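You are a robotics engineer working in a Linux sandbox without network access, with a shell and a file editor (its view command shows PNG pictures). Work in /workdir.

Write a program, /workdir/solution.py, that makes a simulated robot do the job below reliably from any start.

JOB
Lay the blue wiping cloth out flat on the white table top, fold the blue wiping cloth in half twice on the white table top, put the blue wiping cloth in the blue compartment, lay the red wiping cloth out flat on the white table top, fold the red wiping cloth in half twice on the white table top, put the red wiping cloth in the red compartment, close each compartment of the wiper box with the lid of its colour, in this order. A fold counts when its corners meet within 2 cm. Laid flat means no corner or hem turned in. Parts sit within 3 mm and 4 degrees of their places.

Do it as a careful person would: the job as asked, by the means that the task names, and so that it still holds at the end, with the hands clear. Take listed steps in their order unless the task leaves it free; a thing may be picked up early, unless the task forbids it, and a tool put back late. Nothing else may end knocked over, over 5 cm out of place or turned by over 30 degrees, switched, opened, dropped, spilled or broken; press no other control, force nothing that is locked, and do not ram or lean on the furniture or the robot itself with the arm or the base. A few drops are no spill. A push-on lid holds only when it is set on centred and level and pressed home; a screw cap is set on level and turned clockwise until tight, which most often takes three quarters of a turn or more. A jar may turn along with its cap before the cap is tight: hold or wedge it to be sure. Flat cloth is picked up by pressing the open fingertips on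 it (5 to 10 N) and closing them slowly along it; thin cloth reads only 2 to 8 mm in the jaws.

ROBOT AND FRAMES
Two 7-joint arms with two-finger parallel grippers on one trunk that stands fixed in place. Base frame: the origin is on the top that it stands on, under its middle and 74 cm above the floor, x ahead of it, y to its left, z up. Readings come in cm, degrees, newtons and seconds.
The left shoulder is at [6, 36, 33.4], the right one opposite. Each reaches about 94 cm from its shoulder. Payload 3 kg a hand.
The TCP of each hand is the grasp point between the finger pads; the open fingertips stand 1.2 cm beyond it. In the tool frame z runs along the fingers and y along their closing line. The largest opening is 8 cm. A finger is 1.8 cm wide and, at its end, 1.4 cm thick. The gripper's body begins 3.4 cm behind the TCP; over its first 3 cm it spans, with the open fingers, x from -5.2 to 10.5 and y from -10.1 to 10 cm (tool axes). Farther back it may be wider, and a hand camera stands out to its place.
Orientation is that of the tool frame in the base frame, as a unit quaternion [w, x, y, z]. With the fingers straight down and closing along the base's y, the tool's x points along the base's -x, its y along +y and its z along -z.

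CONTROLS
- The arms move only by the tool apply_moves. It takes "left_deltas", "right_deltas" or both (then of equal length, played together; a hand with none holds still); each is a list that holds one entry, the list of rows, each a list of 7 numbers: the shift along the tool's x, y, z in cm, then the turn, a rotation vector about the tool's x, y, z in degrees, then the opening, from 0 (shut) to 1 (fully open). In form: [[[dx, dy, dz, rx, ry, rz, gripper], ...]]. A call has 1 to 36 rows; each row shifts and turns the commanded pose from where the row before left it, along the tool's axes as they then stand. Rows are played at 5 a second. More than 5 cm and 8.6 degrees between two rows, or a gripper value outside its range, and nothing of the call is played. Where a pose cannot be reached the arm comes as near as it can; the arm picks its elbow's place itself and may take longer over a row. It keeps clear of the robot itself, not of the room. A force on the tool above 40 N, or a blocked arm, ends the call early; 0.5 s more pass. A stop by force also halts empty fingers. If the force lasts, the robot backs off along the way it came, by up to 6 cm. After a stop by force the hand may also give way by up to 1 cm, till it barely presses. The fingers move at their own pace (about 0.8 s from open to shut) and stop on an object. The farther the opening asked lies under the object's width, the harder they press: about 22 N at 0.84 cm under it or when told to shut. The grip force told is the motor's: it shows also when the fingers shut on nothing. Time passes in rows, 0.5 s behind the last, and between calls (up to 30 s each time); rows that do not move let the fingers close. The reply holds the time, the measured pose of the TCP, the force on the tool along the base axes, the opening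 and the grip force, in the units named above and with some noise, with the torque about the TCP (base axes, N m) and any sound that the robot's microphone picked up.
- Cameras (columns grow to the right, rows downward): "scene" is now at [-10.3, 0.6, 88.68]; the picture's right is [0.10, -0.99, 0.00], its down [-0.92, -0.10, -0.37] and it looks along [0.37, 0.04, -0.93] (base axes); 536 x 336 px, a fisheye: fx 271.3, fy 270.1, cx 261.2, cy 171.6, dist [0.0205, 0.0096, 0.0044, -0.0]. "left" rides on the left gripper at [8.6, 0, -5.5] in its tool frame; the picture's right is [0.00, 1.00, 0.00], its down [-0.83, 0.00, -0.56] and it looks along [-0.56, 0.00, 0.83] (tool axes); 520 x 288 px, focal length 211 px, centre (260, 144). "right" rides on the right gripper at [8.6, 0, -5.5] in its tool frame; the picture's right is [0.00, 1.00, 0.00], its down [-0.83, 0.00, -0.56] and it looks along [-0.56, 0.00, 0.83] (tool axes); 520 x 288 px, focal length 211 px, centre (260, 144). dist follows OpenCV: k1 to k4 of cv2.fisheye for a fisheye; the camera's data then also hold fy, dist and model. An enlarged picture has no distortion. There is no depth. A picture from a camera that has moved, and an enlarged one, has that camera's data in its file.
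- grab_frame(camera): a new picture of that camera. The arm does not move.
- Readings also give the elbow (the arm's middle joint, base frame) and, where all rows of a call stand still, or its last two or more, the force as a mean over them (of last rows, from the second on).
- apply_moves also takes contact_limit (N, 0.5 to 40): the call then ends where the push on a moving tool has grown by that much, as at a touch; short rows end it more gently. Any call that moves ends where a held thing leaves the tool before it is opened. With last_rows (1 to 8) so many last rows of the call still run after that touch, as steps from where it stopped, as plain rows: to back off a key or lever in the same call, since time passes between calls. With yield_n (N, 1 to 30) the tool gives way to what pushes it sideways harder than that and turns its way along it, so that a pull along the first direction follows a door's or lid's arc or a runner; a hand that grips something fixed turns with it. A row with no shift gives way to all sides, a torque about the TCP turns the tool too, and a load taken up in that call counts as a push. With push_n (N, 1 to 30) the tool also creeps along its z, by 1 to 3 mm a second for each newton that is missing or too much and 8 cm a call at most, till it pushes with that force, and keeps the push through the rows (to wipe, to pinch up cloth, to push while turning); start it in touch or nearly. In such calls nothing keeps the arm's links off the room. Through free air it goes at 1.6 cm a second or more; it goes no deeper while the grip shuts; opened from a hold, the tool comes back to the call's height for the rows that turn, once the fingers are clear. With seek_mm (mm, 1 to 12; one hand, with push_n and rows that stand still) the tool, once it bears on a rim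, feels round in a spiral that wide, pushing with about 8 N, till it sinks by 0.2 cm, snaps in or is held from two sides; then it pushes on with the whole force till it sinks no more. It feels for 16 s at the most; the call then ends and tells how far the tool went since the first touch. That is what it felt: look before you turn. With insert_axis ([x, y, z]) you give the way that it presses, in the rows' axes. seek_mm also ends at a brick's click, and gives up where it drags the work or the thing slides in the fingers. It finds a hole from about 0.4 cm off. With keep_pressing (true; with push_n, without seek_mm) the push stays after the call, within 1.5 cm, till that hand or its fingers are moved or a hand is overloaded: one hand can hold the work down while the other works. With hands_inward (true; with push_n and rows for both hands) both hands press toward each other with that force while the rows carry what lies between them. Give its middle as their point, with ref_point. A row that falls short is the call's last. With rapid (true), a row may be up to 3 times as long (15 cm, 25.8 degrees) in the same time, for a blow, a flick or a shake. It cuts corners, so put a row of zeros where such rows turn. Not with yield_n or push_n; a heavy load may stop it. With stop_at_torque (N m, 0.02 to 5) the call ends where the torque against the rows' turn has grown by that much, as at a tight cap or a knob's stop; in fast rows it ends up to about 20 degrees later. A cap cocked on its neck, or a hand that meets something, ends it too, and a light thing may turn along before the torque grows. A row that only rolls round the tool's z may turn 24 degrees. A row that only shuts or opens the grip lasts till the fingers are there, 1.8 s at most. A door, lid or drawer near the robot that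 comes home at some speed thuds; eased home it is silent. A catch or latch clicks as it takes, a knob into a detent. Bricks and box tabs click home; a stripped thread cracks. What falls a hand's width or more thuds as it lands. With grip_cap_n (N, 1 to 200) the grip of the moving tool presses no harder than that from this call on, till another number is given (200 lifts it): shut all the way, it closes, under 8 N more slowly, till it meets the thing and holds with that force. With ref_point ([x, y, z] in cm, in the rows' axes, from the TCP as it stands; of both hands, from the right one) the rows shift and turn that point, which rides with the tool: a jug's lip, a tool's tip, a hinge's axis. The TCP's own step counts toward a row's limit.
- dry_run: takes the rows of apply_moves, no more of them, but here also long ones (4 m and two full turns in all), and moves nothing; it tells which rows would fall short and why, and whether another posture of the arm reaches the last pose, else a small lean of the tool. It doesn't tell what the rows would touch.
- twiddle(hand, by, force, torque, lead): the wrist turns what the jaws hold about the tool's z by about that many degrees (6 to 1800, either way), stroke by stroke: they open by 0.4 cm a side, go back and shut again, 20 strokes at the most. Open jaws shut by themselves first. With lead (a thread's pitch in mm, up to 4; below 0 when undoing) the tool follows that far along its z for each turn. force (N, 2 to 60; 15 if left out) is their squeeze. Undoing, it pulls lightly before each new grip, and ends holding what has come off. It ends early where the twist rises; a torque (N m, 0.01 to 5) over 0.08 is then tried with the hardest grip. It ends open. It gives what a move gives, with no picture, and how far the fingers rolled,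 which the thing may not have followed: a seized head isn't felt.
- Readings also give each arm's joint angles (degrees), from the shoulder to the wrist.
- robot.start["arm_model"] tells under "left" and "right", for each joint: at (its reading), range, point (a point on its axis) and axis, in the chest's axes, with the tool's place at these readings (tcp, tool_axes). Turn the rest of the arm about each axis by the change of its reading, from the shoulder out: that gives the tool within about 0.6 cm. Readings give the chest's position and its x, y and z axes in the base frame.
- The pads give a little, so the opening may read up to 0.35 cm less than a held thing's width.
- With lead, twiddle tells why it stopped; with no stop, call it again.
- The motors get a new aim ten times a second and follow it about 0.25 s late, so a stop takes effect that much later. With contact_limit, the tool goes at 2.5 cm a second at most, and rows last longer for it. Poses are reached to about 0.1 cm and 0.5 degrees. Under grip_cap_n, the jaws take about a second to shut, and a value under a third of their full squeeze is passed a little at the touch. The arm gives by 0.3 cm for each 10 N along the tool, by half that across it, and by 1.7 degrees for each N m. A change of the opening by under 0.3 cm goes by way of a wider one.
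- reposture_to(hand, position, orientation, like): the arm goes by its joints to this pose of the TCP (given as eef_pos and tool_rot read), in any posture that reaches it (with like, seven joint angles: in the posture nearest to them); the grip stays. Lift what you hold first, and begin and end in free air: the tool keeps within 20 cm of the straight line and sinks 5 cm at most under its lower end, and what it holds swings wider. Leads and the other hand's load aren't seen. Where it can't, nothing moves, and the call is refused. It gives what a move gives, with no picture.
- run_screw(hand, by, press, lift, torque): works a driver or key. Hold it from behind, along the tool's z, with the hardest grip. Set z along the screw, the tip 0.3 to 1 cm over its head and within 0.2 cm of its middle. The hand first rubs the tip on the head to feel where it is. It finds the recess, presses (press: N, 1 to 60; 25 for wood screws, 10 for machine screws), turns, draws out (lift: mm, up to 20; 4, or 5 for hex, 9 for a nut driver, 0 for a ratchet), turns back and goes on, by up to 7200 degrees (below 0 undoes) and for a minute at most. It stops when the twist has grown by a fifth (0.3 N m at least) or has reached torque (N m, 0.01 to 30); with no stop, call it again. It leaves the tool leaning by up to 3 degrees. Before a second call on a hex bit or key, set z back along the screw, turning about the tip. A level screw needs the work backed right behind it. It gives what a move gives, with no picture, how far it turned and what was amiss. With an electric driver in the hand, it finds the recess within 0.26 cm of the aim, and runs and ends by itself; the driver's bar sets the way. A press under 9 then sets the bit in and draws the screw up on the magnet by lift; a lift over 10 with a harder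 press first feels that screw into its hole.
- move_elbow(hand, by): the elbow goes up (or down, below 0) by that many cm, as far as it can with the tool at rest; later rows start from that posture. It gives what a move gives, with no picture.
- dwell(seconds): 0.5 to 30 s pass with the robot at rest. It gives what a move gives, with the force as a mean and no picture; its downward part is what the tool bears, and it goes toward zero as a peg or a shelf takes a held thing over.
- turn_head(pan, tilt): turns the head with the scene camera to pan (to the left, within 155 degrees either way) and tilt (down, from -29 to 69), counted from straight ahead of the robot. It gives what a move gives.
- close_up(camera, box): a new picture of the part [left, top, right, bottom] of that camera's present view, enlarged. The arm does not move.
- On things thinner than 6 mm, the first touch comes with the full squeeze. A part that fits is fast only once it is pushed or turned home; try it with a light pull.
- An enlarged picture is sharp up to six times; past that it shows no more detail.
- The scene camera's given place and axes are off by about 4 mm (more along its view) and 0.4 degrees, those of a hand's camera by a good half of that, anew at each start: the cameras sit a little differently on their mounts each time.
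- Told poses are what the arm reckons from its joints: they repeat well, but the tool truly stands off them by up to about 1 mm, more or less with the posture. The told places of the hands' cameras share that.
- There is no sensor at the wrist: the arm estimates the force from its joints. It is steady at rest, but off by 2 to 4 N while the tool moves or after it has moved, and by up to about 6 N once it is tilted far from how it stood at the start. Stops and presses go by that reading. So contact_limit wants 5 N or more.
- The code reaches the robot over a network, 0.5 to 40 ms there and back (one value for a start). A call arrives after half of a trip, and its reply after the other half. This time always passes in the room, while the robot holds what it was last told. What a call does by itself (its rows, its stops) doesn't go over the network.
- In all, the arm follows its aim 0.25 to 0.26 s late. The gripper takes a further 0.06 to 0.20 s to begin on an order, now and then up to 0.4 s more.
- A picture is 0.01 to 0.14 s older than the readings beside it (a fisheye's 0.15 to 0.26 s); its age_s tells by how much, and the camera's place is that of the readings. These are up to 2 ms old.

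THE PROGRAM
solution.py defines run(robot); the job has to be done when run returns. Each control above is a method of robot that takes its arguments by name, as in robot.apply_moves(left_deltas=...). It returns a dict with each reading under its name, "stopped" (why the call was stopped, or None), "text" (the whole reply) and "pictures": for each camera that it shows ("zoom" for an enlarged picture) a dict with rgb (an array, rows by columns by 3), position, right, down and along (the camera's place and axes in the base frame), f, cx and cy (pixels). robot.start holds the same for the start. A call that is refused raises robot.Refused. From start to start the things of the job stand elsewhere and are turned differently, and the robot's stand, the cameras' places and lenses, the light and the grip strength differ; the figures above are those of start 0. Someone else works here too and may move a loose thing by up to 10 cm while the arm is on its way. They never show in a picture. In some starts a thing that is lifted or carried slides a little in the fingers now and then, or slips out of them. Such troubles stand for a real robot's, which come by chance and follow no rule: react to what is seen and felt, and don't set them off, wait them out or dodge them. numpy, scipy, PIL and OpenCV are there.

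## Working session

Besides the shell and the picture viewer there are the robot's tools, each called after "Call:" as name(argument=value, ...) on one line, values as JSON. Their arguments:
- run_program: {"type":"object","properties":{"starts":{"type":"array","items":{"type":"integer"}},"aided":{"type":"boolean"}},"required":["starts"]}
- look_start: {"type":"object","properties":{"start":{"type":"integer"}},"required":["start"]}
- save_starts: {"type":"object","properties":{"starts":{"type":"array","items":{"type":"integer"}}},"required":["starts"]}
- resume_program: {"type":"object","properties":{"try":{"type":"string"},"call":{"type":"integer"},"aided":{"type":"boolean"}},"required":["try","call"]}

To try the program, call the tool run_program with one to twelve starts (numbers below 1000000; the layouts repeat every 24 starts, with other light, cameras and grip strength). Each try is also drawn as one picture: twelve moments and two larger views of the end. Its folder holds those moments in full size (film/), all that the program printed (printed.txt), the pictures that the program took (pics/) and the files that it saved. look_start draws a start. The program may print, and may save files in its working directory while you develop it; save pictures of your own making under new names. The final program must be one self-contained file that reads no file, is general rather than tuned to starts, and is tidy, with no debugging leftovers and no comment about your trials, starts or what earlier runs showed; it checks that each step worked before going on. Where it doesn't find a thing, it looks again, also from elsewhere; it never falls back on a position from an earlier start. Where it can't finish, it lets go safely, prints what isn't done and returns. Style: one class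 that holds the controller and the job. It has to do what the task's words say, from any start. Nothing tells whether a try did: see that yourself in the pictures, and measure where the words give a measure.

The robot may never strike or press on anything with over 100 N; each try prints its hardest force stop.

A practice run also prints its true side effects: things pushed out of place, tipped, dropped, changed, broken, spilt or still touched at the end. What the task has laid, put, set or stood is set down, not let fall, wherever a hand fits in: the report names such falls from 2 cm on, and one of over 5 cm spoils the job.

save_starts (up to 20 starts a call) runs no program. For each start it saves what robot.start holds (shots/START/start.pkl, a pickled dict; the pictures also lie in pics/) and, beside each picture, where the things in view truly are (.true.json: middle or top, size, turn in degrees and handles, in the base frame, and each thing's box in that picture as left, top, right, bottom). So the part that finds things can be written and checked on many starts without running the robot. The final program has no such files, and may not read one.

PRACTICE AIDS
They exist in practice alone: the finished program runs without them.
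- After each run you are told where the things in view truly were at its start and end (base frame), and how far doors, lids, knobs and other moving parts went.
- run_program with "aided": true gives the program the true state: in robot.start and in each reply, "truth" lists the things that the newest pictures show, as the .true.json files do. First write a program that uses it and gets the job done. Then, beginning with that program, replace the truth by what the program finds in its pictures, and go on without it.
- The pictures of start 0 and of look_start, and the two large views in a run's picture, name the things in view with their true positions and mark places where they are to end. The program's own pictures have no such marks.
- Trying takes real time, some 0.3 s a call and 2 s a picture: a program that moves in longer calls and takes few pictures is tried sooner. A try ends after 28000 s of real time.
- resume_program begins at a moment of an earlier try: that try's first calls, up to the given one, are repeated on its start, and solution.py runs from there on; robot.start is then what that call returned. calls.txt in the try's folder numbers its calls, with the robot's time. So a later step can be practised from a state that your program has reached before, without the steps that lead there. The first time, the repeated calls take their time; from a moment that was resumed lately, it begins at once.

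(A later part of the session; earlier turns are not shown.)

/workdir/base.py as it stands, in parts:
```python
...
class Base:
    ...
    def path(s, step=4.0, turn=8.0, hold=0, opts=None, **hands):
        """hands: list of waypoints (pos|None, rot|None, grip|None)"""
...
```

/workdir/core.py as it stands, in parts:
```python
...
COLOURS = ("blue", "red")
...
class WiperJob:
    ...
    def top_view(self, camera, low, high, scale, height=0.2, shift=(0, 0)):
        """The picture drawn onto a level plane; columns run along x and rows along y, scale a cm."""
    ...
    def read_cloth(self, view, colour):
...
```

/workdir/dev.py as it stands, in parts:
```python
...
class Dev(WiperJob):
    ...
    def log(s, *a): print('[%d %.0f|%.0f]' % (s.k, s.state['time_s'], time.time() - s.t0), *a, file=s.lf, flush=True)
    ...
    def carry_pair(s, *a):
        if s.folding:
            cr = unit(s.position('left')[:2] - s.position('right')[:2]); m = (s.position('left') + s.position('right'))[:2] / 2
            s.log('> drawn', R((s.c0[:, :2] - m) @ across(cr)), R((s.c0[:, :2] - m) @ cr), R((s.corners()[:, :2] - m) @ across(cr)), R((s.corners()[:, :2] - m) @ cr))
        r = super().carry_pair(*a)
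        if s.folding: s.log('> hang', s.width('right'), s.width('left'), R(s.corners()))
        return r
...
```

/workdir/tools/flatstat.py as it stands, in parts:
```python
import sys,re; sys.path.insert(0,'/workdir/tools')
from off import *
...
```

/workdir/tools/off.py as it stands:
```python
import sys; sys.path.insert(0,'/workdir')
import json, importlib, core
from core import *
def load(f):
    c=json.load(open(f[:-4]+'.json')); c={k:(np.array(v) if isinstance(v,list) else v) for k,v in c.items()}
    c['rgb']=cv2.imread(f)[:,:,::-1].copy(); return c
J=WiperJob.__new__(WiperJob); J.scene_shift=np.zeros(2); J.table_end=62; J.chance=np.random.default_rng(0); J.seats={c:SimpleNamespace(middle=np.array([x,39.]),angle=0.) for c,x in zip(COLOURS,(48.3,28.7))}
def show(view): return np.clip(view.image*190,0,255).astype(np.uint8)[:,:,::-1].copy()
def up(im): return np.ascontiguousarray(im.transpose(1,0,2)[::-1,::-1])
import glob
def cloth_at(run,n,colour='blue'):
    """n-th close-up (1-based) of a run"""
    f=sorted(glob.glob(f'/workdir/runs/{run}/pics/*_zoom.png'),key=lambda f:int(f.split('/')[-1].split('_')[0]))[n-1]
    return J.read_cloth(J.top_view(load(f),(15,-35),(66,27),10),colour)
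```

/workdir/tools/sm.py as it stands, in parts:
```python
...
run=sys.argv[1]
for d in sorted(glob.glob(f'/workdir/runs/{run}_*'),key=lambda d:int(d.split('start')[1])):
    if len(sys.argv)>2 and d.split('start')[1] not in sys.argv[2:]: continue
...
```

View /workdir/view/a.png

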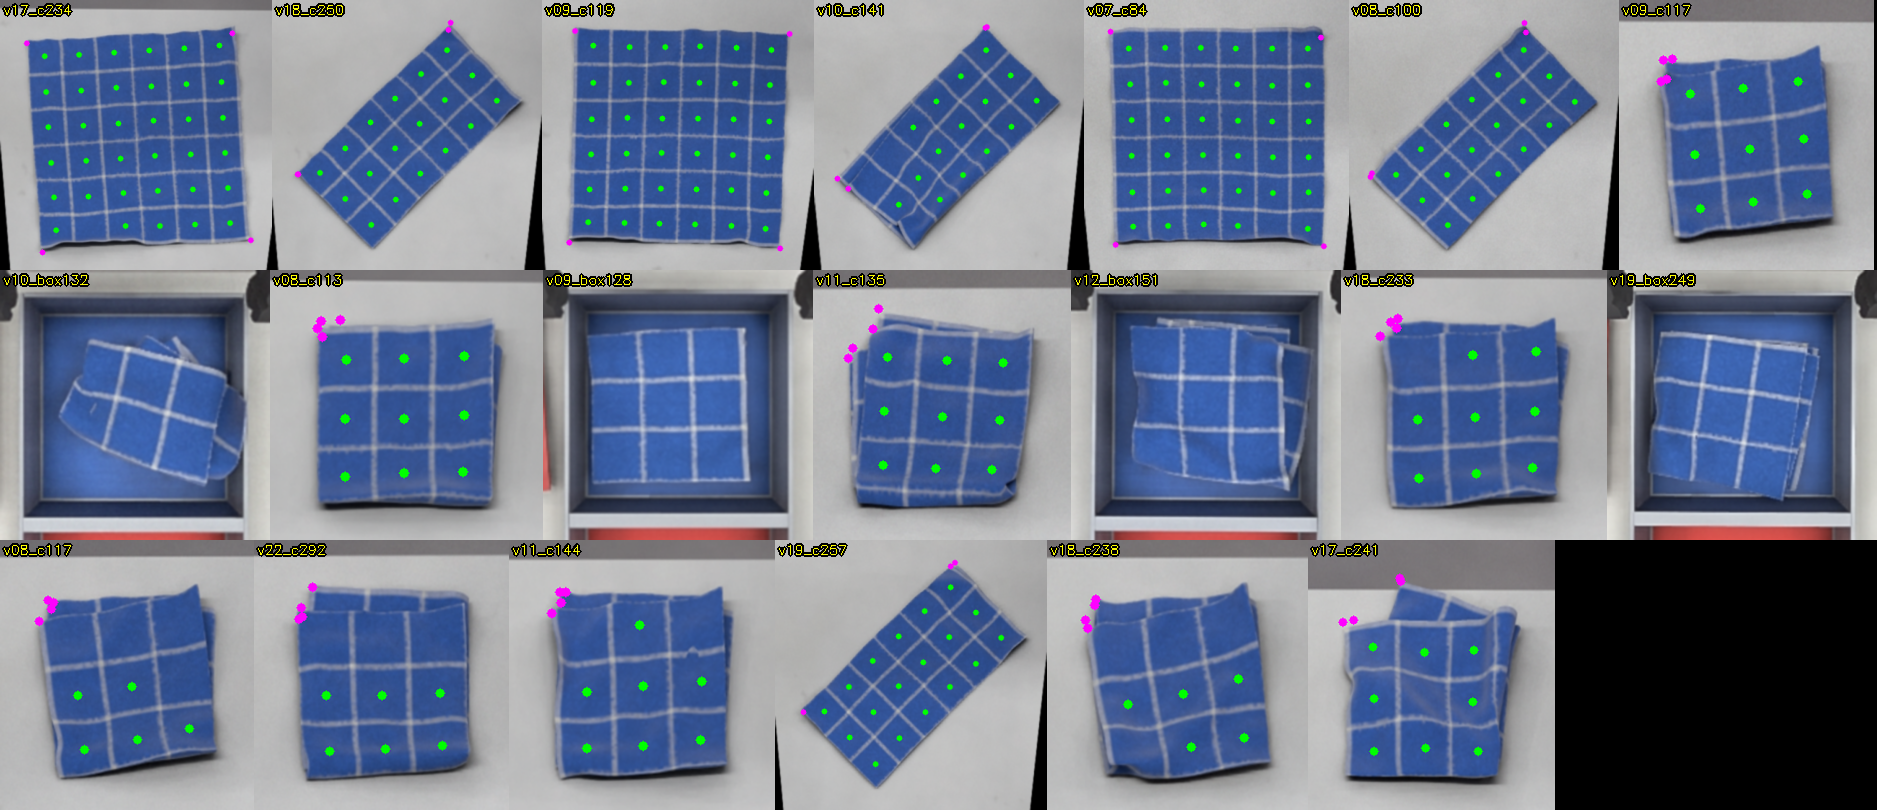

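```bash
cd /workdir && cat > tools/cz.py <<'EOF'
import sys,glob,re,json,numpy as np
for d in sorted(glob.glob(f'/workdir/runs/{sys.argv[1]}_*'),key=lambda d:int(d.split('start')[1])):
    o=d.split('start')[1]+':'; P=None
    for l in open(d+'/log.txt'):
        if '>> stroke' in l: o+=' st'
        if '>> fold' in l: o+=' f'
        if '>> pinch True' in l and P is not None:
            for m in re.findall(r'\[(-?\d+),(-?\d+),-?\d+\]',l):
                D=np.linalg.norm(P[:,:2]-np.array(m,float),axis=1)
                if D.min()<6.5: o+=' p%d'%D.argmin()
        if '>> see' in l and ' open ' in l:
            P=np.array(json.loads(l.split()[-1]))
            if '(6, 6)' in l or '(6, 3)' in l:
                m=P[:,:2].mean(0); o+=' ['+' '.join('%s%s%.1f'%('NF'[int(p[0]>m[0])],'rl'[int(p[1]>m[1])],p[2]) for p in P)+']'
    print(o)
EOF
python3 tools/cz.py 040
```

```text
0: p3 p1 p0 p1 [Nr0.1 Nl1.3 Fl0.1 Fr0.1] st [Nr0.1 Nl1.4 Fl0.1 Fr0.1] p3 p2 [Fr0.5 Fl0.8 Nl0.8 Nr2.2] st [Fr0.6 Fl0.8 Nl0.8 Nr2.2] p0 p1 [Nr0.1 Nl0.5 Fl0.1 Fr0.1] f [Fr0.1 Nl0.7 Nl0.8 Fr0.3] f p0 p3 p2 p0 p2 p0 p2 p3 [Nr1.0 Fr0.1 Fl0.4 Nl0.5] p2 p3 [Fl0.1 Fr0.2 Nr0.4 Nl1.2] st [Fl0.1 Fr0.2 Nr0.4 Nl0.9] f
1: p3 p0 p3 p1 p0 p2 p0 p1 p0 p1 p1 p1 p3 p3 p0 p3 p0 p1 [Nr0.1 Fl0.1 Nl0.1 Fr0.1] p3 p1 [Fr0.1 Fl0.1 Nl0.8 Nr1.7] st
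2: p3 p0 p2 p0 p0 p2 p2 p0 p1 [Fl1.1 Fr0.1 Nr1.1 Nl1.0] st [Fl1.1 Fr0.1 Nr1.1 Nl1.0] p1 p0 [Nl0.3 Nr1.7 Fr0.1 Fl0.1] st [Nl0.3 Nr1.6 Fr0.1 Fl0.1] p2 p3 [Fl0.8 Fr0.1 Nr0.1 Nl0.9] st [Fl0.8 Fr0.1 Nr0.1 Nl0.7] f [Nl1.3 Fr0.3 Fr0.1 Nl0.1] f p2 p1 p0 p2 p1 [Fl0.1 Nl1.9 Nr0.7 Fr0.1] st
3: p3 p0 p0 p0 p3 [Nr0.3 Fr0.4 Fl0.1 Nl0.1] f [Fr0.5 Fr0.7 Nl0.5 Nl0.4] f p0 p3 p2 p3 p2 [Fr0.1 Fl0.1 Nl0.1 Nr0.1] p0 p1 [Nr0.5 Nl0.8 Fl0.7 Fr2.4] st [Nr0.5 Nl0.8 Fl0.7 Fr1.6] f [Fr0.1 Nl0.1 Nl0.8 Fr1.9] f p1 [Nr0.7 Nl0.1 Fl1.1 Fr0.1] p0 p1
4: p3 p0 p3 p2 p3 p0 p2 p3 p2 [Fr0.7 Nr0.1 Nl0.4 Fl0.1] st [Fr0.7 Nr0.1 Nl0.4 Fl0.1] p0 p3 [Nr0.5 Fr0.6 Fl0.1 Nl0.7] st [Nr0.5 Fr0.6 Fl0.1 Nl0.7] p1 p2 [Fr0.2 Nr0.8 Nl0.5 Fl0.1] f [Fr0.6 Fr0.4 Nl0.1 Nl0.3] f p3 p2 p1 p3 p1 p2
5: p3 p0 p3 p1 p3 p1 p2 p0 p2 p0 p0 p2 p0 p0 p2 p0 p0 p0
7: p3 p1 [Nl0.7 Fl0.1 Fr0.1 Nr0.1] [Nl0.7 Fl0.1 Fr0.1 Nr0.1] p2 p2 p3 [Fl0.9 Fr0.1 Nr1.2 Nl0.1] f [Nl1.4 Fr0.3 Fr0.1 Nl0.1] f p0 p2 p0 p2 p2 p0 p2 p1 [Fl0.1 Nl0.7 Nr0.1 Fr0.1] st [Fl0.1 Nl0.7 Nr0.1 Fr0.1] p3 p0 [Nl1.7 Fl0.2 Fr0.7 Nr1.1] st [Nl1.7 Fl0.2 Fr0.7 Nr1.1] f [Nl0.1 Nl0.6 Fr1.4 Fr0.1] f
9: p3 p0 p2 p3 p1 p0 [Nl0.8 Nr0.2 Fr0.2 Fl0.8] st [Nl0.8 Nr0.1 Fr0.2 Fl0.7] f [Nl0.5 Fr0.3 Fr0.8 Nl1.1] [Nl0.5 Fr0.2 Fr1.1 Nl1.1] p2 p3 p3 p3 [Fr1.7 Nr0.4 Nl0.2 Fl1.0] p1 p2 [Fr0.3 Nr0.5 Nl1.2 Fl0.1] st [Fr0.3 Nr0.5 Nl1.9 Fl0.1] p0 p3 [Nr0.8 Fr0.9 Fl0.9 Nl2.5] p1 p2 [Fr0.2 Nr1.1 Nl0.3 Fl0.1] st [Fr0.2 Nr1.1 Nl0.1 Fl0.1] p0 p3 [Nr1.0 Fr0.4 Fl0.6 Nl2.3] st
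12: p3 p0 p3 [Nl1.3 Fl0.1 Fr1.4 Nr0.1] p3 p0 [Nl0.3 Fl0.1 Fr0.1 Nr0.1] st [Nl0.3 Fl0.1 Fr0.1 Nr0.2] p2 p1 [Fl0.1 Nl1.0 Nr0.1 Fr0.8] f [Nl0.3 Nl0.1 Fr0.5 Fr0.8] f p2 p3 p2 p3 p2 [Fr0.1 Fl1.4 Nl0.1 Nr2.5] p0 p1 [Nr1.7 Nl0.1 Fl0.5 Fr0.1] st [Nr1.6 Nl0.1 Fl0.6 Fr0.1] f [Fr0.1 Nl1.0 Nl1.2 Fr0.3] p3 p1 [Fr0.1 Fl1.5 Nl0.1 Nr2.8] p0 p1 [Nr1.6 Nl0.1 Fl0.7 Fr0.1] st [Nr1.6 Nl0.1 Fl0.8 Fr0.1]
14: p3 p0 p2 p0 p2 p0 p2 p2 p0 p2 p0 p2 p0 p2 p0 p0 p1 p2
18: p3 p0 p3 p1 p2 p0 p3 p1 p3 p1 p3 p0 [Nl0.6 Fl0.1 Fr0.8 Nr0.1] st [Nl0.6 Fl0.1 Fr0.8 Nr0.1] p2 p1 [Fl0.1 Nl0.2 Nr0.1 Fr0.8] st [Fl0.1 Nl0.2 Nr0.1 Fr0.8] f [Nl0.1 Nl0.1 Fr0.6 Fr1.0] f p2 p2 p0
21: p3 p0 [Fl0.1 Nl0.1 Fr2.8 Nr0.1] [Fl0.1 Nl0.1 Fr2.8 Nr0.1] p3 p0 [Nl0.3 Fl0.1 Fr0.1 Nr0.1] p2 p1 [Fl0.1 Nl1.2 Nr0.1 Fr1.6] st [Fl0.1 Nl0.9 Nr0.1 Fr1.6] f [Nl0.2 Nl0.1 Fr0.3 Fr1.8] f p2 p3 p1 p1 p1 p0 p0 p2 p0
```

```bash
cd /workdir && grep -h -B2 -A2 "reach" runs/040_start{3,7,18}/log.txt | cut -c1-200 | head -40; cat tools/kin.py; grep -h -B3 -A1 "STOP.*force" runs/040_start{9,18,7}/log.txt | cut -c1-170 | head -40
```

```text
[61 122|440] app r [41.37,-24.42,13.48] F [-1.0,-0.0,-0.0] w 3.63 q [16,16,-6,130,-163,-33,85]
[61 122|440] app l [47.42,19.44,13.25] F [1.0,-1.0,0.0] w 3.51 q [-56,15,71,150,-16,24,-60]
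[61 122|440] >> ! right hand out of reach, approached as far as the arm can: row 9 (row 9: joint 5, 6 at its end (1 is at the shoulder); short by 3.5 cm and 1.0 degrees)
[62 127|446] rep r [53.03,-43.97,16.96] F [2.0,1.0,2.0] w 3.63 q [-16,4,6,142,-0,35,-99]
[63 129|450] rep l [47.01,62.01,17.07] F [0.0,-1.0,-0.0] w 3.51 q [-34,5,2,140,-0,36,-122]
--
[77 162|543] app r [41.37,-18.97,13.0] F [1.0,2.0,-1.0] w 3.63 q [25,19,-6,127,-164,-32,95]
[77 162|543] app l [40.85,22.8,12.44] F [0.0,-2.0,-0.0] w 3.54 q [34,18,-24,132,-151,-33,77]
[77 162|543] >> ! right hand out of reach, approached as far as the arm can: row 8 (row 8: joint 5, 6 at its end (1 is at the shoulder); short by 2.1 cm and 1.0 degrees)
[78 167|549] rep r [53.04,-43.96,17.04] F [-1.0,-0.0,1.0] w 3.63 q [-15,4,5,141,-0,35,-99]
[79 172|556] rep l [46.98,61.97,17.07] F [3.0,-2.0,1.0] w 3.54 q [-28,4,-4,140,1,35,-123]
--
[207 445|1408] app r [40.55,-21.2,13.01] F [-1.0,1.0,1.0] w 3.6 q [30,17,-14,130,-164,-32,94]
[207 445|1408] app l [42.37,19.2,12.51] F [2.0,-1.0,0.0] w 3.48 q [-46,-1,71,158,17,21,-80]
[207 445|1408] >> ! right hand out of reach, approached as far as the arm can: row 8 (row 8: joint 5, 6 at its end (1 is at the shoulder); short by 2.0 cm and 1.0 degrees)
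[208 450|1413] rep r [53.05,-43.94,17.06] F [0.0,0.0,1.0] w 3.6 q [-10,3,1,142,-0,35,-99]
[209 453|1416] rep l [47.02,62.0,16.96] F [0.0,-1.0,0.0] w 3.48 q [-35,5,3,140,-0,35,-122]
--
[223 476|1474] app r [24.36,-13.8,6.07] F [-1.0,-0.0,1.0] w 3.18 q [8,4,33,174,-26,2,-22]
[223 476|1474] app l [24.49,5.98,9.98] F [0.0,-0.0,0.0] w 3.24 q [21,-2,39,166,9,14,-40]
[223 476|1474] >> ! right hand out of reach, approached as far as the arm can: row 2 (row 2: joint 4 at its end (1 is at the shoulder); short by 4.0 cm and 0.0 degrees)
[224 479|1476] rep r [52.98,-44.0,16.98] F [1.0,-0.0,1.0] w 3.18 q [-16,3,6,142,-1,35,-99]
[225 481|1480] rep l [46.94,62.0,17.01] F [0.0,-2.0,0.0] w 3.24 q [-25,5,-7,140,1,36,-123]
--
[59 126|446] app r [24.24,-13.49,9.54] F [1.0,0.0,-1.0] w 3.19 q [-59,12,120,174,72,-3,-101]
[59 126|446] app l [24.29,-0.44,10.07] F [1.0,2.0,-2.0] w 3.15 q [3,11,51,161,-23,-1,-15]
[59 126|446] >> ! right hand out of reach, approached as far as the arm can: row 2 (row 2: joint 4 at its end (1 is at the shoulder); short by 0.5 cm and 0.0 degrees)
[60 130|452] rep r [52.97,-44.0,16.97] F [1.0,0.0,-2.0] w 3.19 q [-13,3,4,142,-0,35,-100]
[61 133|456] rep l [46.95,61.99,16.96] F [1.0,-1.0,1.0] w 3.15 q [-35,4,3,140,-0,35,-122]
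--
[81 171|575] app r [41.08,-21.41,13.32] F [2.0,2.0,-1.0] w 3.57 q [24,17,-9,129,-163,-33,92]
[81 171|575] app l [41.34,21.31,12.52] F [0.0,1.0,-1.0] w 3.46 q [-28,-4,52,160,29,22,-92]
[81 171|575] >> ! right hand out of reach, approached as far as the arm can: row 7 (row 7: joint 5, 6 at its end (1 is at the shoulder); short by 1.0 cm and 1.0 degrees)
[82 177|581] rep r [52.99,-44.0,17.01] F [1.0,1.0,-2.0] w 3.57 q [-14,3,4,142,-0,35,-99]
[83 180|585] rep l [47.02,61.94,17.0] F [1.0,1.0,1.0] w 3.46 q [-35,5,3,140,-0,36,-122]
--
[227 473|1595] app r [48.53,-26.1,14.72] F [2.0,-0.0,0.0] w 3.69 q [-76,18,84,148,-28,33,-58]
[227 473|1595] app l [42.08,26.65,12.69] F [-1.0,-0.0,1.0] w 3.5 q [23,18,-15,130,-163,-33,85]
[227 473|1595] >> ! left hand out of reach, approached as far as the arm can: row 10 (row 10: joint 5, 6 at its end (1 is at the shoulder); short by 3.6 cm and 1.0 degrees)
[228 476|1598] rep r [53.01,-44.02,16.97] F [1.0,0.0,-0.0] w 3.69 q [-15,4,5,142,-1,35,-99]
import pickle, numpy as np
from scipy.spatial.transform import Rotation as Rot
from scipy.optimize import least_squares
M=pickle.load(open('/workdir/shots/0/start.pkl','rb'))['arm_model']
def down(yaw=0.0, tilt=0.0):
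    return Rot.from_euler('z', yaw, degrees=True) * Rot.from_quat([0, 1, 0, 0]) * Rot.from_euler('y', tilt, degrees=True)
def fk(h,q):
    m=M[h]; R=np.eye(3); t=np.zeros(3); pts=[]
    for a,p,ax,qq in zip(m['at'],m['point'],m['axis'],q):
        pts.append(R@p+t+[0,0,33.4])
        Q=Rot.from_rotvec(np.array(ax)*np.radians(qq-a)).as_matrix()
        t=R@(p-Q@p)+t; R=R@Q
    return R@m['tcp']+t+[0,0,33.4], R@np.array(m['tool_axes']).T, np.array(pts)
def ik(h,p,R):
    m=M[h]; lo,hi=np.array(m['range']).T; lo=lo.copy(); hi=hi.copy(); lo[6]=-400; hi[6]=400
    sg=1 if h=='right' else -1
    az=np.degrees(np.arctan2(p[1]+36*sg,p[0]-6))
    x=R.apply([0,1,0]); yaw=np.degrees(np.arctan2(x[1],x[0]))-90
    q7=(sg*(az-yaw)+45+180)%360-180-45
    def f(q):
        a,B,_=fk(h,q)
        return np.r_[a-p,Rot.from_matrix(B@R.as_matrix().T).as_rotvec(degrees=True),0.003*q[2]]
    r=least_squares(f,[sg*az,10,0,135,0,40,q7],bounds=(lo,hi))
    return r.x,np.abs(r.fun[:6]).max(),fk(h,r.x)[2]
if __name__=='__main__':
    np.set_printoptions(precision=0,suppress=True)
    for z in (1.5,7,15,30,48):
        for r in (18,23,28,33,38,76,80):
            print(z,r,end=': ')
            for t in ((0,15,25,35) if r<50 else (0,-15)):
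                q,e,P=ik('right',np.array([6+r,-36,z]),down(0,t))
                print('t%d'%t,q[[1,2,3,5]],'x%.0f'%P[2][0],'X' if e>.1 else '',end=' | ')
            print()
[126 271|856] app l [39.11,5.69,1.37] F [-2.0,0.0,9.0] w 3.95 q [22,27,14,142,-30,13,-26]
[127 272|858] app r [38.61,-20.57,1.36] F [2.0,-2.0,4.0] w 3.99 q [17,20,2,158,-27,2,-43]
[127 272|858] app l [39.09,5.66,1.42] F [-0.0,-1.0,-1.0] w 3.95 q [22,27,14,142,-30,13,-26]
[127 272|858] >> STOP stopped in row 1 (right hand): the force on the tool passed its limit at 40 N (the reading
[128 272|860] app r [38.63,-20.58,1.38] F [1.0,-2.0,2.0] w 3.99 q [17,20,2,158,-27,2,-43]
[128 272|860] app l [39.09,5.7,1.41] F [0.0,-1.0,-1.0] w 3.95 q [22,27,14,142,-30,13,-26]
[128 272|860] >> STOP stopped in row 1 (right hand): the force on the tool passed its limit at 40 N (the reading
[129 273|863] app r [38.61,-20.57,1.34] F [-1.0,-4.0,17.0] w 3.99 q [17,20,2,158,-27,2,-43]
[129 273|863] app l [39.03,5.71,1.38] F [2.0,1.0,2.0] w 3.95 q [23,27,14,143,-31,13,-26]
[130 276|876] app r [38.49,-20.54,1.4] F [-1.0,-0.0,3.0] w 0.72 q [17,20,2,158,-27,2,-43]
[130 276|876] app l [38.96,5.67,1.4] F [1.0,-0.0,-0.0] w 0.68 q [22,27,14,143,-30,13,-26]
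[130 276|876] >> STOP stopped in row 5 (right hand): the force on the tool passed its limit at 40 N (the reading
[131 277|881] app r [38.58,-20.53,1.42] F [1.0,-0.0,0.0] w 0.27 q [17,20,2,158,-27,2,-43]
--
[222 471|1428] app l [44.62,-1.31,1.75] F [-1.0,2.0,9.0] w 5.22 q [12,37,27,126,-1,22,-99]
[223 475|1444] app r [35.97,-9.98,1.72] F [1.0,0.0,1.0] w 0.28 q [22,28,23,159,25,-24,-28]
[223 475|1444] app l [44.65,-1.34,1.82] F [0.0,-0.0,2.0] w 0.84 q [12,37,27,126,-1,23,-99]
[223 475|1444] >> STOP stopped in row 7 (right hand): the force on the tool passed its limit at 40 N (the reading
[224 476|1446] app r [35.96,-9.97,1.61] F [0.0,-0.0,-1.0] w 0.28 q [22,28,23,159,25,-24,-28]
--
[73 148|490] app l [52.53,-17.55,1.47] F [2.0,-0.0,8.0] w 3.95 q [27,64,29,73,-21,59,-126]
[74 150|495] app r [32.49,-16.53,1.52] F [0.0,1.0,-1.0] w 1.71 q [-105,-27,141,167,-30,-20,72]
[74 150|495] app l [52.53,-17.61,1.52] F [0.0,0.0,1.0] w 1.67 q [27,64,29,72,-21,60,-126]
[74 150|495] >> STOP stopped in row 3 (right hand): the force on the tool passed its limit at 40 N (the reading
[75 152|503] app r [32.41,-16.51,1.69] F [2.0,0.0,-2.0] w 0.3 q [-104,-27,140,167,-30,-20,72]
```

```bash
cd /workdir && awk '/^\[117 /{on=1} /^\[134 /{on=0} on' runs/040_start21/log.txt | cut -c1-200; awk '/^\[113 /{on=1} /^\[129 /{on=0} on' runs/040_start3/log.txt | cut -c1-200
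```

```text
[117 247|737] >> see v09 area 203 [9] (3, 3) lack 0.7 exc 0.4 open 0.27 top 2.5 pair 1.5 all 2.6 [[55.8,5.3,0.7],[57.7,4.3,0.3],[57.6,5.1,0.7],[55.9,4.8,2.1]]
[117 247|737] layers 4
[118 251|741] app l [51.98,38.82,20.88] F [-2.0,1.0,0.0] w 8.0 q [-10,15,7,116,-3,83,-1]
[119 251|742] >> seat [48.35,38.94,0.04,18.4] wiper box [38.5,39.0,2.5] yaw 90.0 tilt 0
[120 259|751] app l [43.33,-2.2,10.04] F [-1.0,1.0,-0.0] w 4.9 q [-2,30,46,128,-36,37,-187]
[121 260|752] app l [42.63,-3.3,9.69] F [-0.0,2.0,-1.0] w 4.81 q [-1,31,46,127,-39,37,-190]
[122 260|753] > shift left [0.06,-0.02] 0.98
[123 262|755] app l [42.75,-3.28,2.27] F [-1.0,-3.0,-1.0] w 4.81 q [7,40,36,124,-48,31,-184]
[124 263|758] app l [42.99,-3.4,1.58] F [-1.0,-1.0,2.0] w 4.81 q [7,42,35,123,-49,31,-184]
[125 263|760] app l [43.02,-3.45,1.53] F [-2.0,-0.0,6.0] w 4.81 q [8,42,35,123,-50,31,-183]
[126 266|772] app l [45.36,-3.24,1.56] F [-4.0,-0.0,6.0] w 0.25 q [6,43,36,120,-49,32,-187]
[127 266|775] app l [45.4,-3.03,2.62] F [-2.0,-0.0,-1.0] w 0.25 q [5,42,37,121,-47,33,-188]
[127 266|775] >> pinch True l [43,-3,-264] w0.25
[128 274|815] app l [51.07,9.85,4.72] F [-3.0,0.0,-1.0] w 0.23 q [39,27,-8,132,9,22,9]
[129 280|852] app l [48.36,44.16,3.12] F [0.0,-0.0,2.0] w 0.23 q [8,22,-14,147,23,12,-28]
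[130 283|860] app l [48.28,44.14,11.87] F [-1.0,0.0,-1.0] w 2.53 q [17,6,-27,151,5,24,-14]
[131 285|863] app l [52.32,38.9,20.88] F [-2.0,1.0,1.0] w 8.0 q [19,16,-23,116,3,83,-6]
[132 285|864] >> seat [48.36,38.93,-0.13,18.39] wiper box [38.5,39.0,2.5] yaw 90.0 tilt 0
[132 285|864] >> inbox True open 0.19 top 6.5 pair 4.6 all 6.0 [[47.3,31.0,0.7],[47.6,29.9,5.9],[48.8,30.2,6.5],[51.3,30.8,3.0]]
[133 289|868] app l [47.14,61.88,16.92] F [-3.0,-0.0,-2.0] w 4.01 q [-4,5,-28,140,4,35,-125]
[113 235|747] >> see v08 area 204 [9] (3, 3) lack 0.9 exc 0.8 open 0.27 top 1.6 pair 1.7 all 2.1 [[57.8,2.1,0.5],[57.2,2.4,0.8],[56.5,2.0,0.1],[57.9,0.5,0.1]]
[113 235|747] layers 4
[114 239|752] app l [52.11,38.88,20.89] F [1.0,-0.0,-2.0] w 7.98 q [-28,16,27,116,-8,83,3]
[115 239|753] >> seat [48.24,38.87,-0.02,18.38] wiper box [38.5,39.0,2.5] yaw 90.0 tilt 0
[116 248|761] app l [45.0,-0.56,10.78] F [1.0,-0.0,0.0] w 5.16 q [-19,41,62,125,-49,47,-167]
[117 249|763] app l [42.56,-4.94,9.63] F [1.0,-1.0,0.0] w 4.86 q [-13,45,61,123,-58,48,-184]
[118 249|764] > shift left [-0.04,-0.06] 0.97
[119 250|767] app l [42.61,-4.92,2.2] F [0.0,-2.0,0.0] w 4.86 q [-6,52,51,120,-65,43,-179]
[120 252|770] app l [42.62,-5.05,1.57] F [1.0,-2.0,4.0] w 4.86 q [-5,53,50,119,-66,43,-179]
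[121 252|773] app l [42.64,-5.03,1.54] F [1.0,-2.0,6.0] w 4.86 q [-5,53,50,119,-66,43,-179]
[122 255|781] app l [45.08,-5.06,1.54] F [-2.0,-1.0,8.0] w 0.39 q [-6,55,51,116,-66,45,-183]
[123 255|784] app l [45.04,-4.98,2.59] F [1.0,-2.0,0.0] w 0.39 q [-7,54,52,116,-64,45,-183]
[123 255|784] >> pinch True l [43,-5,-269] w0.39
[124 263|824] app l [50.97,7.56,4.71] F [0.0,-1.0,-0.0] w 0.36 q [17,28,13,129,-17,24,30]
[125 270|861] app l [48.16,44.21,3.2] F [1.0,-4.0,6.0] w 0.36 q [-15,21,3,149,-6,10,-6]
[126 272|871] app l [48.09,44.09,11.97] F [0.0,-2.0,-2.0] w 2.46 q [-17,4,6,152,-2,24,-10]
[127 274|873] app l [51.97,38.87,20.9] F [0.0,0.0,-2.0] w 7.95 q [-12,14,9,117,-4,83,-0]
[128 274|874] >> seat [48.32,38.85,0.01,18.43] wiper box [38.5,39.0,2.5] yaw 90.0 tilt 0
[128 274|874] >> inbox False open 0.26 top 2.4 pair 1.3 all 1.6 [[55.7,32.5,0.9],[55.5,32.9,1.5],[55.7,33.4,0.5],[54.5,32.3,0.5]]
```

```bash
cd /workdir && awk '/^\[233 /{on=1} /^\[250 /{on=0} on' runs/040_start18/log.txt | cut -c1-200;  awk '/^\[142 /{on=1} /^\[152 /{on=0} on' runs/040_start0/log.txt | cut -c1-200; python3 - <<'EOF'
import sys; sys.path.insert(0,'tools'); from kin import *
print(M['left']['range']); print(M['right']['range'])
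EOF
awk '/^\[55 /{on=1} /^\[62 /{on=0} on' runs/040_start3/log.txt | cut -c1-200
```

```text
[233 496|1507] >> see v18 area 210 [8] (3, 3) lack 0.8 exc 0.7 open 0.27 top 2.0 pair 1.5 all 2.2 [[56.7,-0.4,0.2],[57.5,-0.5,0.5],[57.2,0.1,0.7],[56.0,1.0,1.0]]
[233 496|1507] layers 4
[234 500|1512] app l [52.33,33.96,20.93] F [1.0,0.0,1.0] w 7.99 q [-24,17,28,116,-5,84,7]
[235 500|1513] >> seat [48.27,33.92,-0.19,18.41] wiper box [38.5,34.0,2.5] yaw 90.0 tilt 0
[236 509|1522] app l [42.83,-6.33,10.25] F [-1.0,-1.0,2.0] w 4.92 q [-11,46,61,120,-55,50,-176]
[237 510|1524] app l [42.27,-7.48,9.95] F [-1.0,0.0,0.0] w 4.82 q [-9,47,61,119,-57,50,-181]
[238 510|1524] > shift left [0.04,0.06] 0.97
[239 511|1527] app l [42.23,-7.41,2.57] F [0.0,-0.0,3.0] w 4.82 q [-3,54,52,117,-64,45,-177]
[240 512|1530] app l [42.2,-7.41,1.79] F [0.0,0.0,4.0] w 4.82 q [-2,54,51,116,-65,44,-177]
[241 513|1533] app l [42.26,-7.43,1.69] F [-0.0,2.0,8.0] w 4.82 q [-2,54,51,116,-65,44,-177]
[242 514|1535] app l [42.28,-7.47,1.67] F [-1.0,3.0,9.0] w 4.81 q [-2,54,51,116,-65,44,-176]
[243 516|1546] app l [44.63,-7.41,1.76] F [-1.0,-1.0,9.0] w 0.32 q [-2,56,50,113,-64,45,-180]
[244 517|1550] app l [44.63,-7.22,3.16] F [-2.0,-1.0,-0.0] w 0.32 q [-4,54,52,114,-62,46,-181]
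[244 517|1550] >> pinch True l [42,-7,-267] w0.32
[245 525|1587] app l [50.54,5.18,4.93] F [0.0,-1.0,2.0] w 0.29 q [20,29,13,127,-15,25,30]
[246 531|1617] app l [48.27,39.08,3.37] F [-1.0,1.0,9.0] w 0.29 q [-10,20,4,150,-8,10,2]
[247 534|1629] app l [48.12,39.08,11.98] F [-0.0,-2.0,-0.0] w 2.5 q [-12,4,8,152,-1,24,-3]
[248 537|1631] app l [52.19,33.87,21.03] F [2.0,0.0,1.0] w 8.0 q [-8,15,11,116,-1,83,4]
[249 537|1632] >> seat [48.23,33.91,-0.19,18.41] wiper box [38.5,34.0,2.5] yaw 90.0 tilt 0
[249 537|1632] >> inbox True open 0.27 top 2.8 pair 1.2 all 1.8 [[54.4,27.6,0.7],[53.8,26.7,1.0],[53.0,26.6,1.3],[53.7,27.8,1.7]]
[142 282|841] app l [43.05,-1.63,1.78] F [-0.0,0.0,2.0] w 4.8 q [71,35,-22,128,34,23,107]
[143 283|844] app l [43.08,-1.65,1.59] F [-0.0,1.0,3.0] w 4.8 q [71,35,-22,127,34,23,107]
[144 284|846] app l [43.11,-1.68,1.54] F [-3.0,2.0,8.0] w 4.8 q [71,35,-22,127,34,23,107]
[145 286|857] app l [45.44,-1.93,1.56] F [-3.0,0.0,7.0] w 0.68 q [69,37,-22,124,33,25,106]
[146 287|863] app l [45.49,-1.84,3.25] F [-1.0,-0.0,0.0] w 0.22 q [70,34,-24,125,32,27,108]
[146 287|863] >> pinch True l [43,-2,86] w0.22
[147 295|899] app l [48.41,39.25,8.01] F [0.0,-0.0,2.0] w 0.22 q [20,12,-22,151,15,18,-16]
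[148 297|909] app l [48.46,44.06,3.26] F [0.0,2.0,3.0] w 0.22 q [8,22,-14,147,25,13,-30]
[149 299|915] app l [48.42,44.08,12.02] F [0.0,1.0,-0.0] w 2.51 q [17,6,-27,150,6,25,-16]
[150 302|918] app l [52.41,38.9,21.08] F [-0.0,0.0,-0.0] w 8.0 q [19,16,-23,115,3,84,-7]
[151 302|919] >> seat [48.36,39.01,-0.46,18.37] wiper box [38.5,39.0,2.5] yaw 90.0 tilt 0
[151 302|919] >> inbox True open 0.27 top 4.1 pair 3.6 all 5.3 [[53.2,29.9,4.1],[55.7,31.1,0.8],[56.3,32.2,0.5],[53.8,32.1,1.3]]
[[-164.0, 164.0], [-99.0, 99.0], [-164.0, 164.0], [6.0, 174.0], [-164.0, 164.0], [-33.0, 179.0], [-209.0, 119.0]]
[[-164.0, 164.0], [-99.0, 99.0], [-164.0, 164.0], [6.0, 174.0], [-164.0, 164.0], [-33.0, 179.0], [-209.0, 119.0]]
[55 97|356] app r [41.81,0.83,1.49] F [-1.0,-2.0,9.0] w 3.96 q [47,32,-6,138,-30,-5,30]
[55 97|356] app l [51.81,9.31,1.55] F [0.0,1.0,6.0] w 3.99 q [1,37,25,125,-2,28,-112]
[56 106|382] app r [41.82,0.89,1.53] F [0.0,1.0,6.0] w 0.24 q [47,32,-6,138,-30,-5,30]
[56 106|382] app l [51.79,9.29,1.53] F [2.0,-1.0,5.0] w 0.21 q [1,37,25,125,-2,28,-113]
[57 107|388] app r [41.81,0.8,3.02] F [-1.0,-1.0,1.0] w 0.24 q [45,29,-4,139,-30,-3,29]
[57 107|388] app l [51.77,9.24,3.11] F [-0.0,-0.0,-0.0] w 0.21 q [0,34,26,126,-2,30,-113]
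[57 107|388] >> pinch True r [41,-0,43] w0.24 l [51,8,-137] w0.21
[58 111|406] app r [66.05,-15.62,30.47] F [0.0,-1.0,-1.0] w 0.24 q [-18,12,36,114,6,42,-79]
[58 111|406] app l [66.07,-2.52,30.53] F [0.0,-3.0,0.0] w 0.21 q [10,24,25,97,-4,44,-54]
[59 116|430] app r [30.53,-15.61,2.39] F [-0.0,-1.0,1.0] w 0.24 q [14,24,19,172,-2,-30,-60]
[59 116|430] app l [30.6,-2.62,2.56] F [1.0,-1.0,0.0] w 0.21 q [58,27,-4,150,-15,-15,-18]
[60 118|435] app r [24.53,-15.48,2.14] F [0.0,0.0,-1.0] w 3.24 q [44,24,-14,174,-38,-31,-26]
[60 118|435] app l [24.64,-2.74,2.18] F [1.0,-2.0,2.0] w 3.21 q [46,26,10,153,-20,-12,-13]
[61 122|440] app r [41.37,-24.42,13.48] F [-1.0,-0.0,-0.0] w 3.63 q [16,16,-6,130,-163,-33,85]
[61 122|440] app l [47.42,19.44,13.25] F [1.0,-1.0,0.0] w 3.51 q [-56,15,71,150,-16,24,-60]
[61 122|440] >> ! right hand out of reach, approached as far as the arm can: row 9 (row 9: joint 5, 6 at its end (1 is at the shoulder); short by 3.5 cm and 1.0 degrees)
```

```bash
cd /workdir && cat > tools/ds.py <<'EOF'
import sys; sys.path.insert(0,'/workdir/tools')
from off import *
import re,pickle
def entries(run):
    out=[]
    for d in sorted(glob.glob(f'/workdir/runs/{run}_*'),key=lambda d:int(d.split('start')[1])):
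        zs=[f for f in sorted(glob.glob(d+'/pics/*_zoom.png'),key=lambda f:int(f.split('/')[-1].split('_')[0])) if json.load(open(f[:-4]+'.json'))['position'][2]>70]
        last=None; i=0
        for l in open(d+'/log.txt'):
            if '>> pinch True' in l: last='H' if (' r [' in l and ' l [' in l) else l.split('True ')[1][0]
            if '>> fold' in l: last='f'
            if 'app r' in l: rp=json.loads(l.split('app r ')[1].split()[0]); w=float(l.split(' w ')[1].split()[0])
            if '>> see' in l:
                if i<len(zs): out.append(SimpleNamespace(name=d.split('/')[-1].replace('_start','_')+' '+l.split()[4],file=zs[i],C=np.array(json.loads(l.split()[-1])) if ' open ' in l else None,last=last,trail=w<2.5 and rp[2]<8,hand=np.array(rp[:2]),area=float(l.split('area ')[1].split()[0]),line=l))
                i+=1
    return out
def cloth_of(e):
    cam=load(e.file); h=np.interp(e.area,[230,430,800],[1,.5,.2])
    H,W=cam['rgb'].shape[:2]
    r=cam['along']+cam['right']*(W/2-cam['cx'])/cam['f']+cam['down']*(H/2-cam['cy'])/cam['f']; m=(cam['position']-r*cam['position'][2]/r[2])[:2]
    best=None
    for col in COLOURS:
        c=J.read_cloth(J.top_view(cam,m-23,m+23,10,h),col)
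        if c and (best is None or np.linalg.norm(c.middle-m)<np.linalg.norm(best.middle-m)): best=c
    return best
def draw(c,marks,name,S=190,lines=()):
    im=show(c)
    f=lambda p: tuple(int(v) for v in (np.asarray(p)[:2]-c.low)*10)
    for p,col,r in marks: cv2.circle(im,f(p),r,col,-1)
    for a,b,col in lines: cv2.line(im,f(a),f(b),col,6)
    im=cv2.resize(up(im),(S,S),interpolation=cv2.INTER_AREA)
    cv2.putText(im,name,(2,11),0,0.38,(0,0,0),2); cv2.putText(im,name,(2,11),0,0.38,(0,255,255),1); return im
def sheet(ims,C=10):
    ims=ims+[np.zeros_like(ims[0])]*(-len(ims)%C)
    cv2.imwrite('/workdir/view/a.png',np.vstack([np.hstack(ims[i:i+C]) for i in range(0,len(ims),C)]))
EOF
cat > /tmp/t.py <<'EOF'
import sys; sys.path.insert(0,'/workdir/tools')
from ds import *
E=[e for r in ('026','040') for e in entries(r) if e.trail]
print(len(E)); ims=[]
for e in E[::2][:60]:
    c=cloth_of(e); D=np.linalg.norm(e.C[:,:2]-e.hand,axis=1); k=D.argmin()
    cols=[(0,0,255),(0,255,0),(255,0,255),(0,255,0)]
    ims.append(draw(c,[(e.C[(k+j)%4],cols[j],7) for j in range(4)]+[(m,(255,255,0),3) for f in c.facets for m in f.middles]+[(e.hand,(0,255,255),8)],e.name))
sheet(ims)
EOF
python3 /tmp/t.py
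```

```text
115
```

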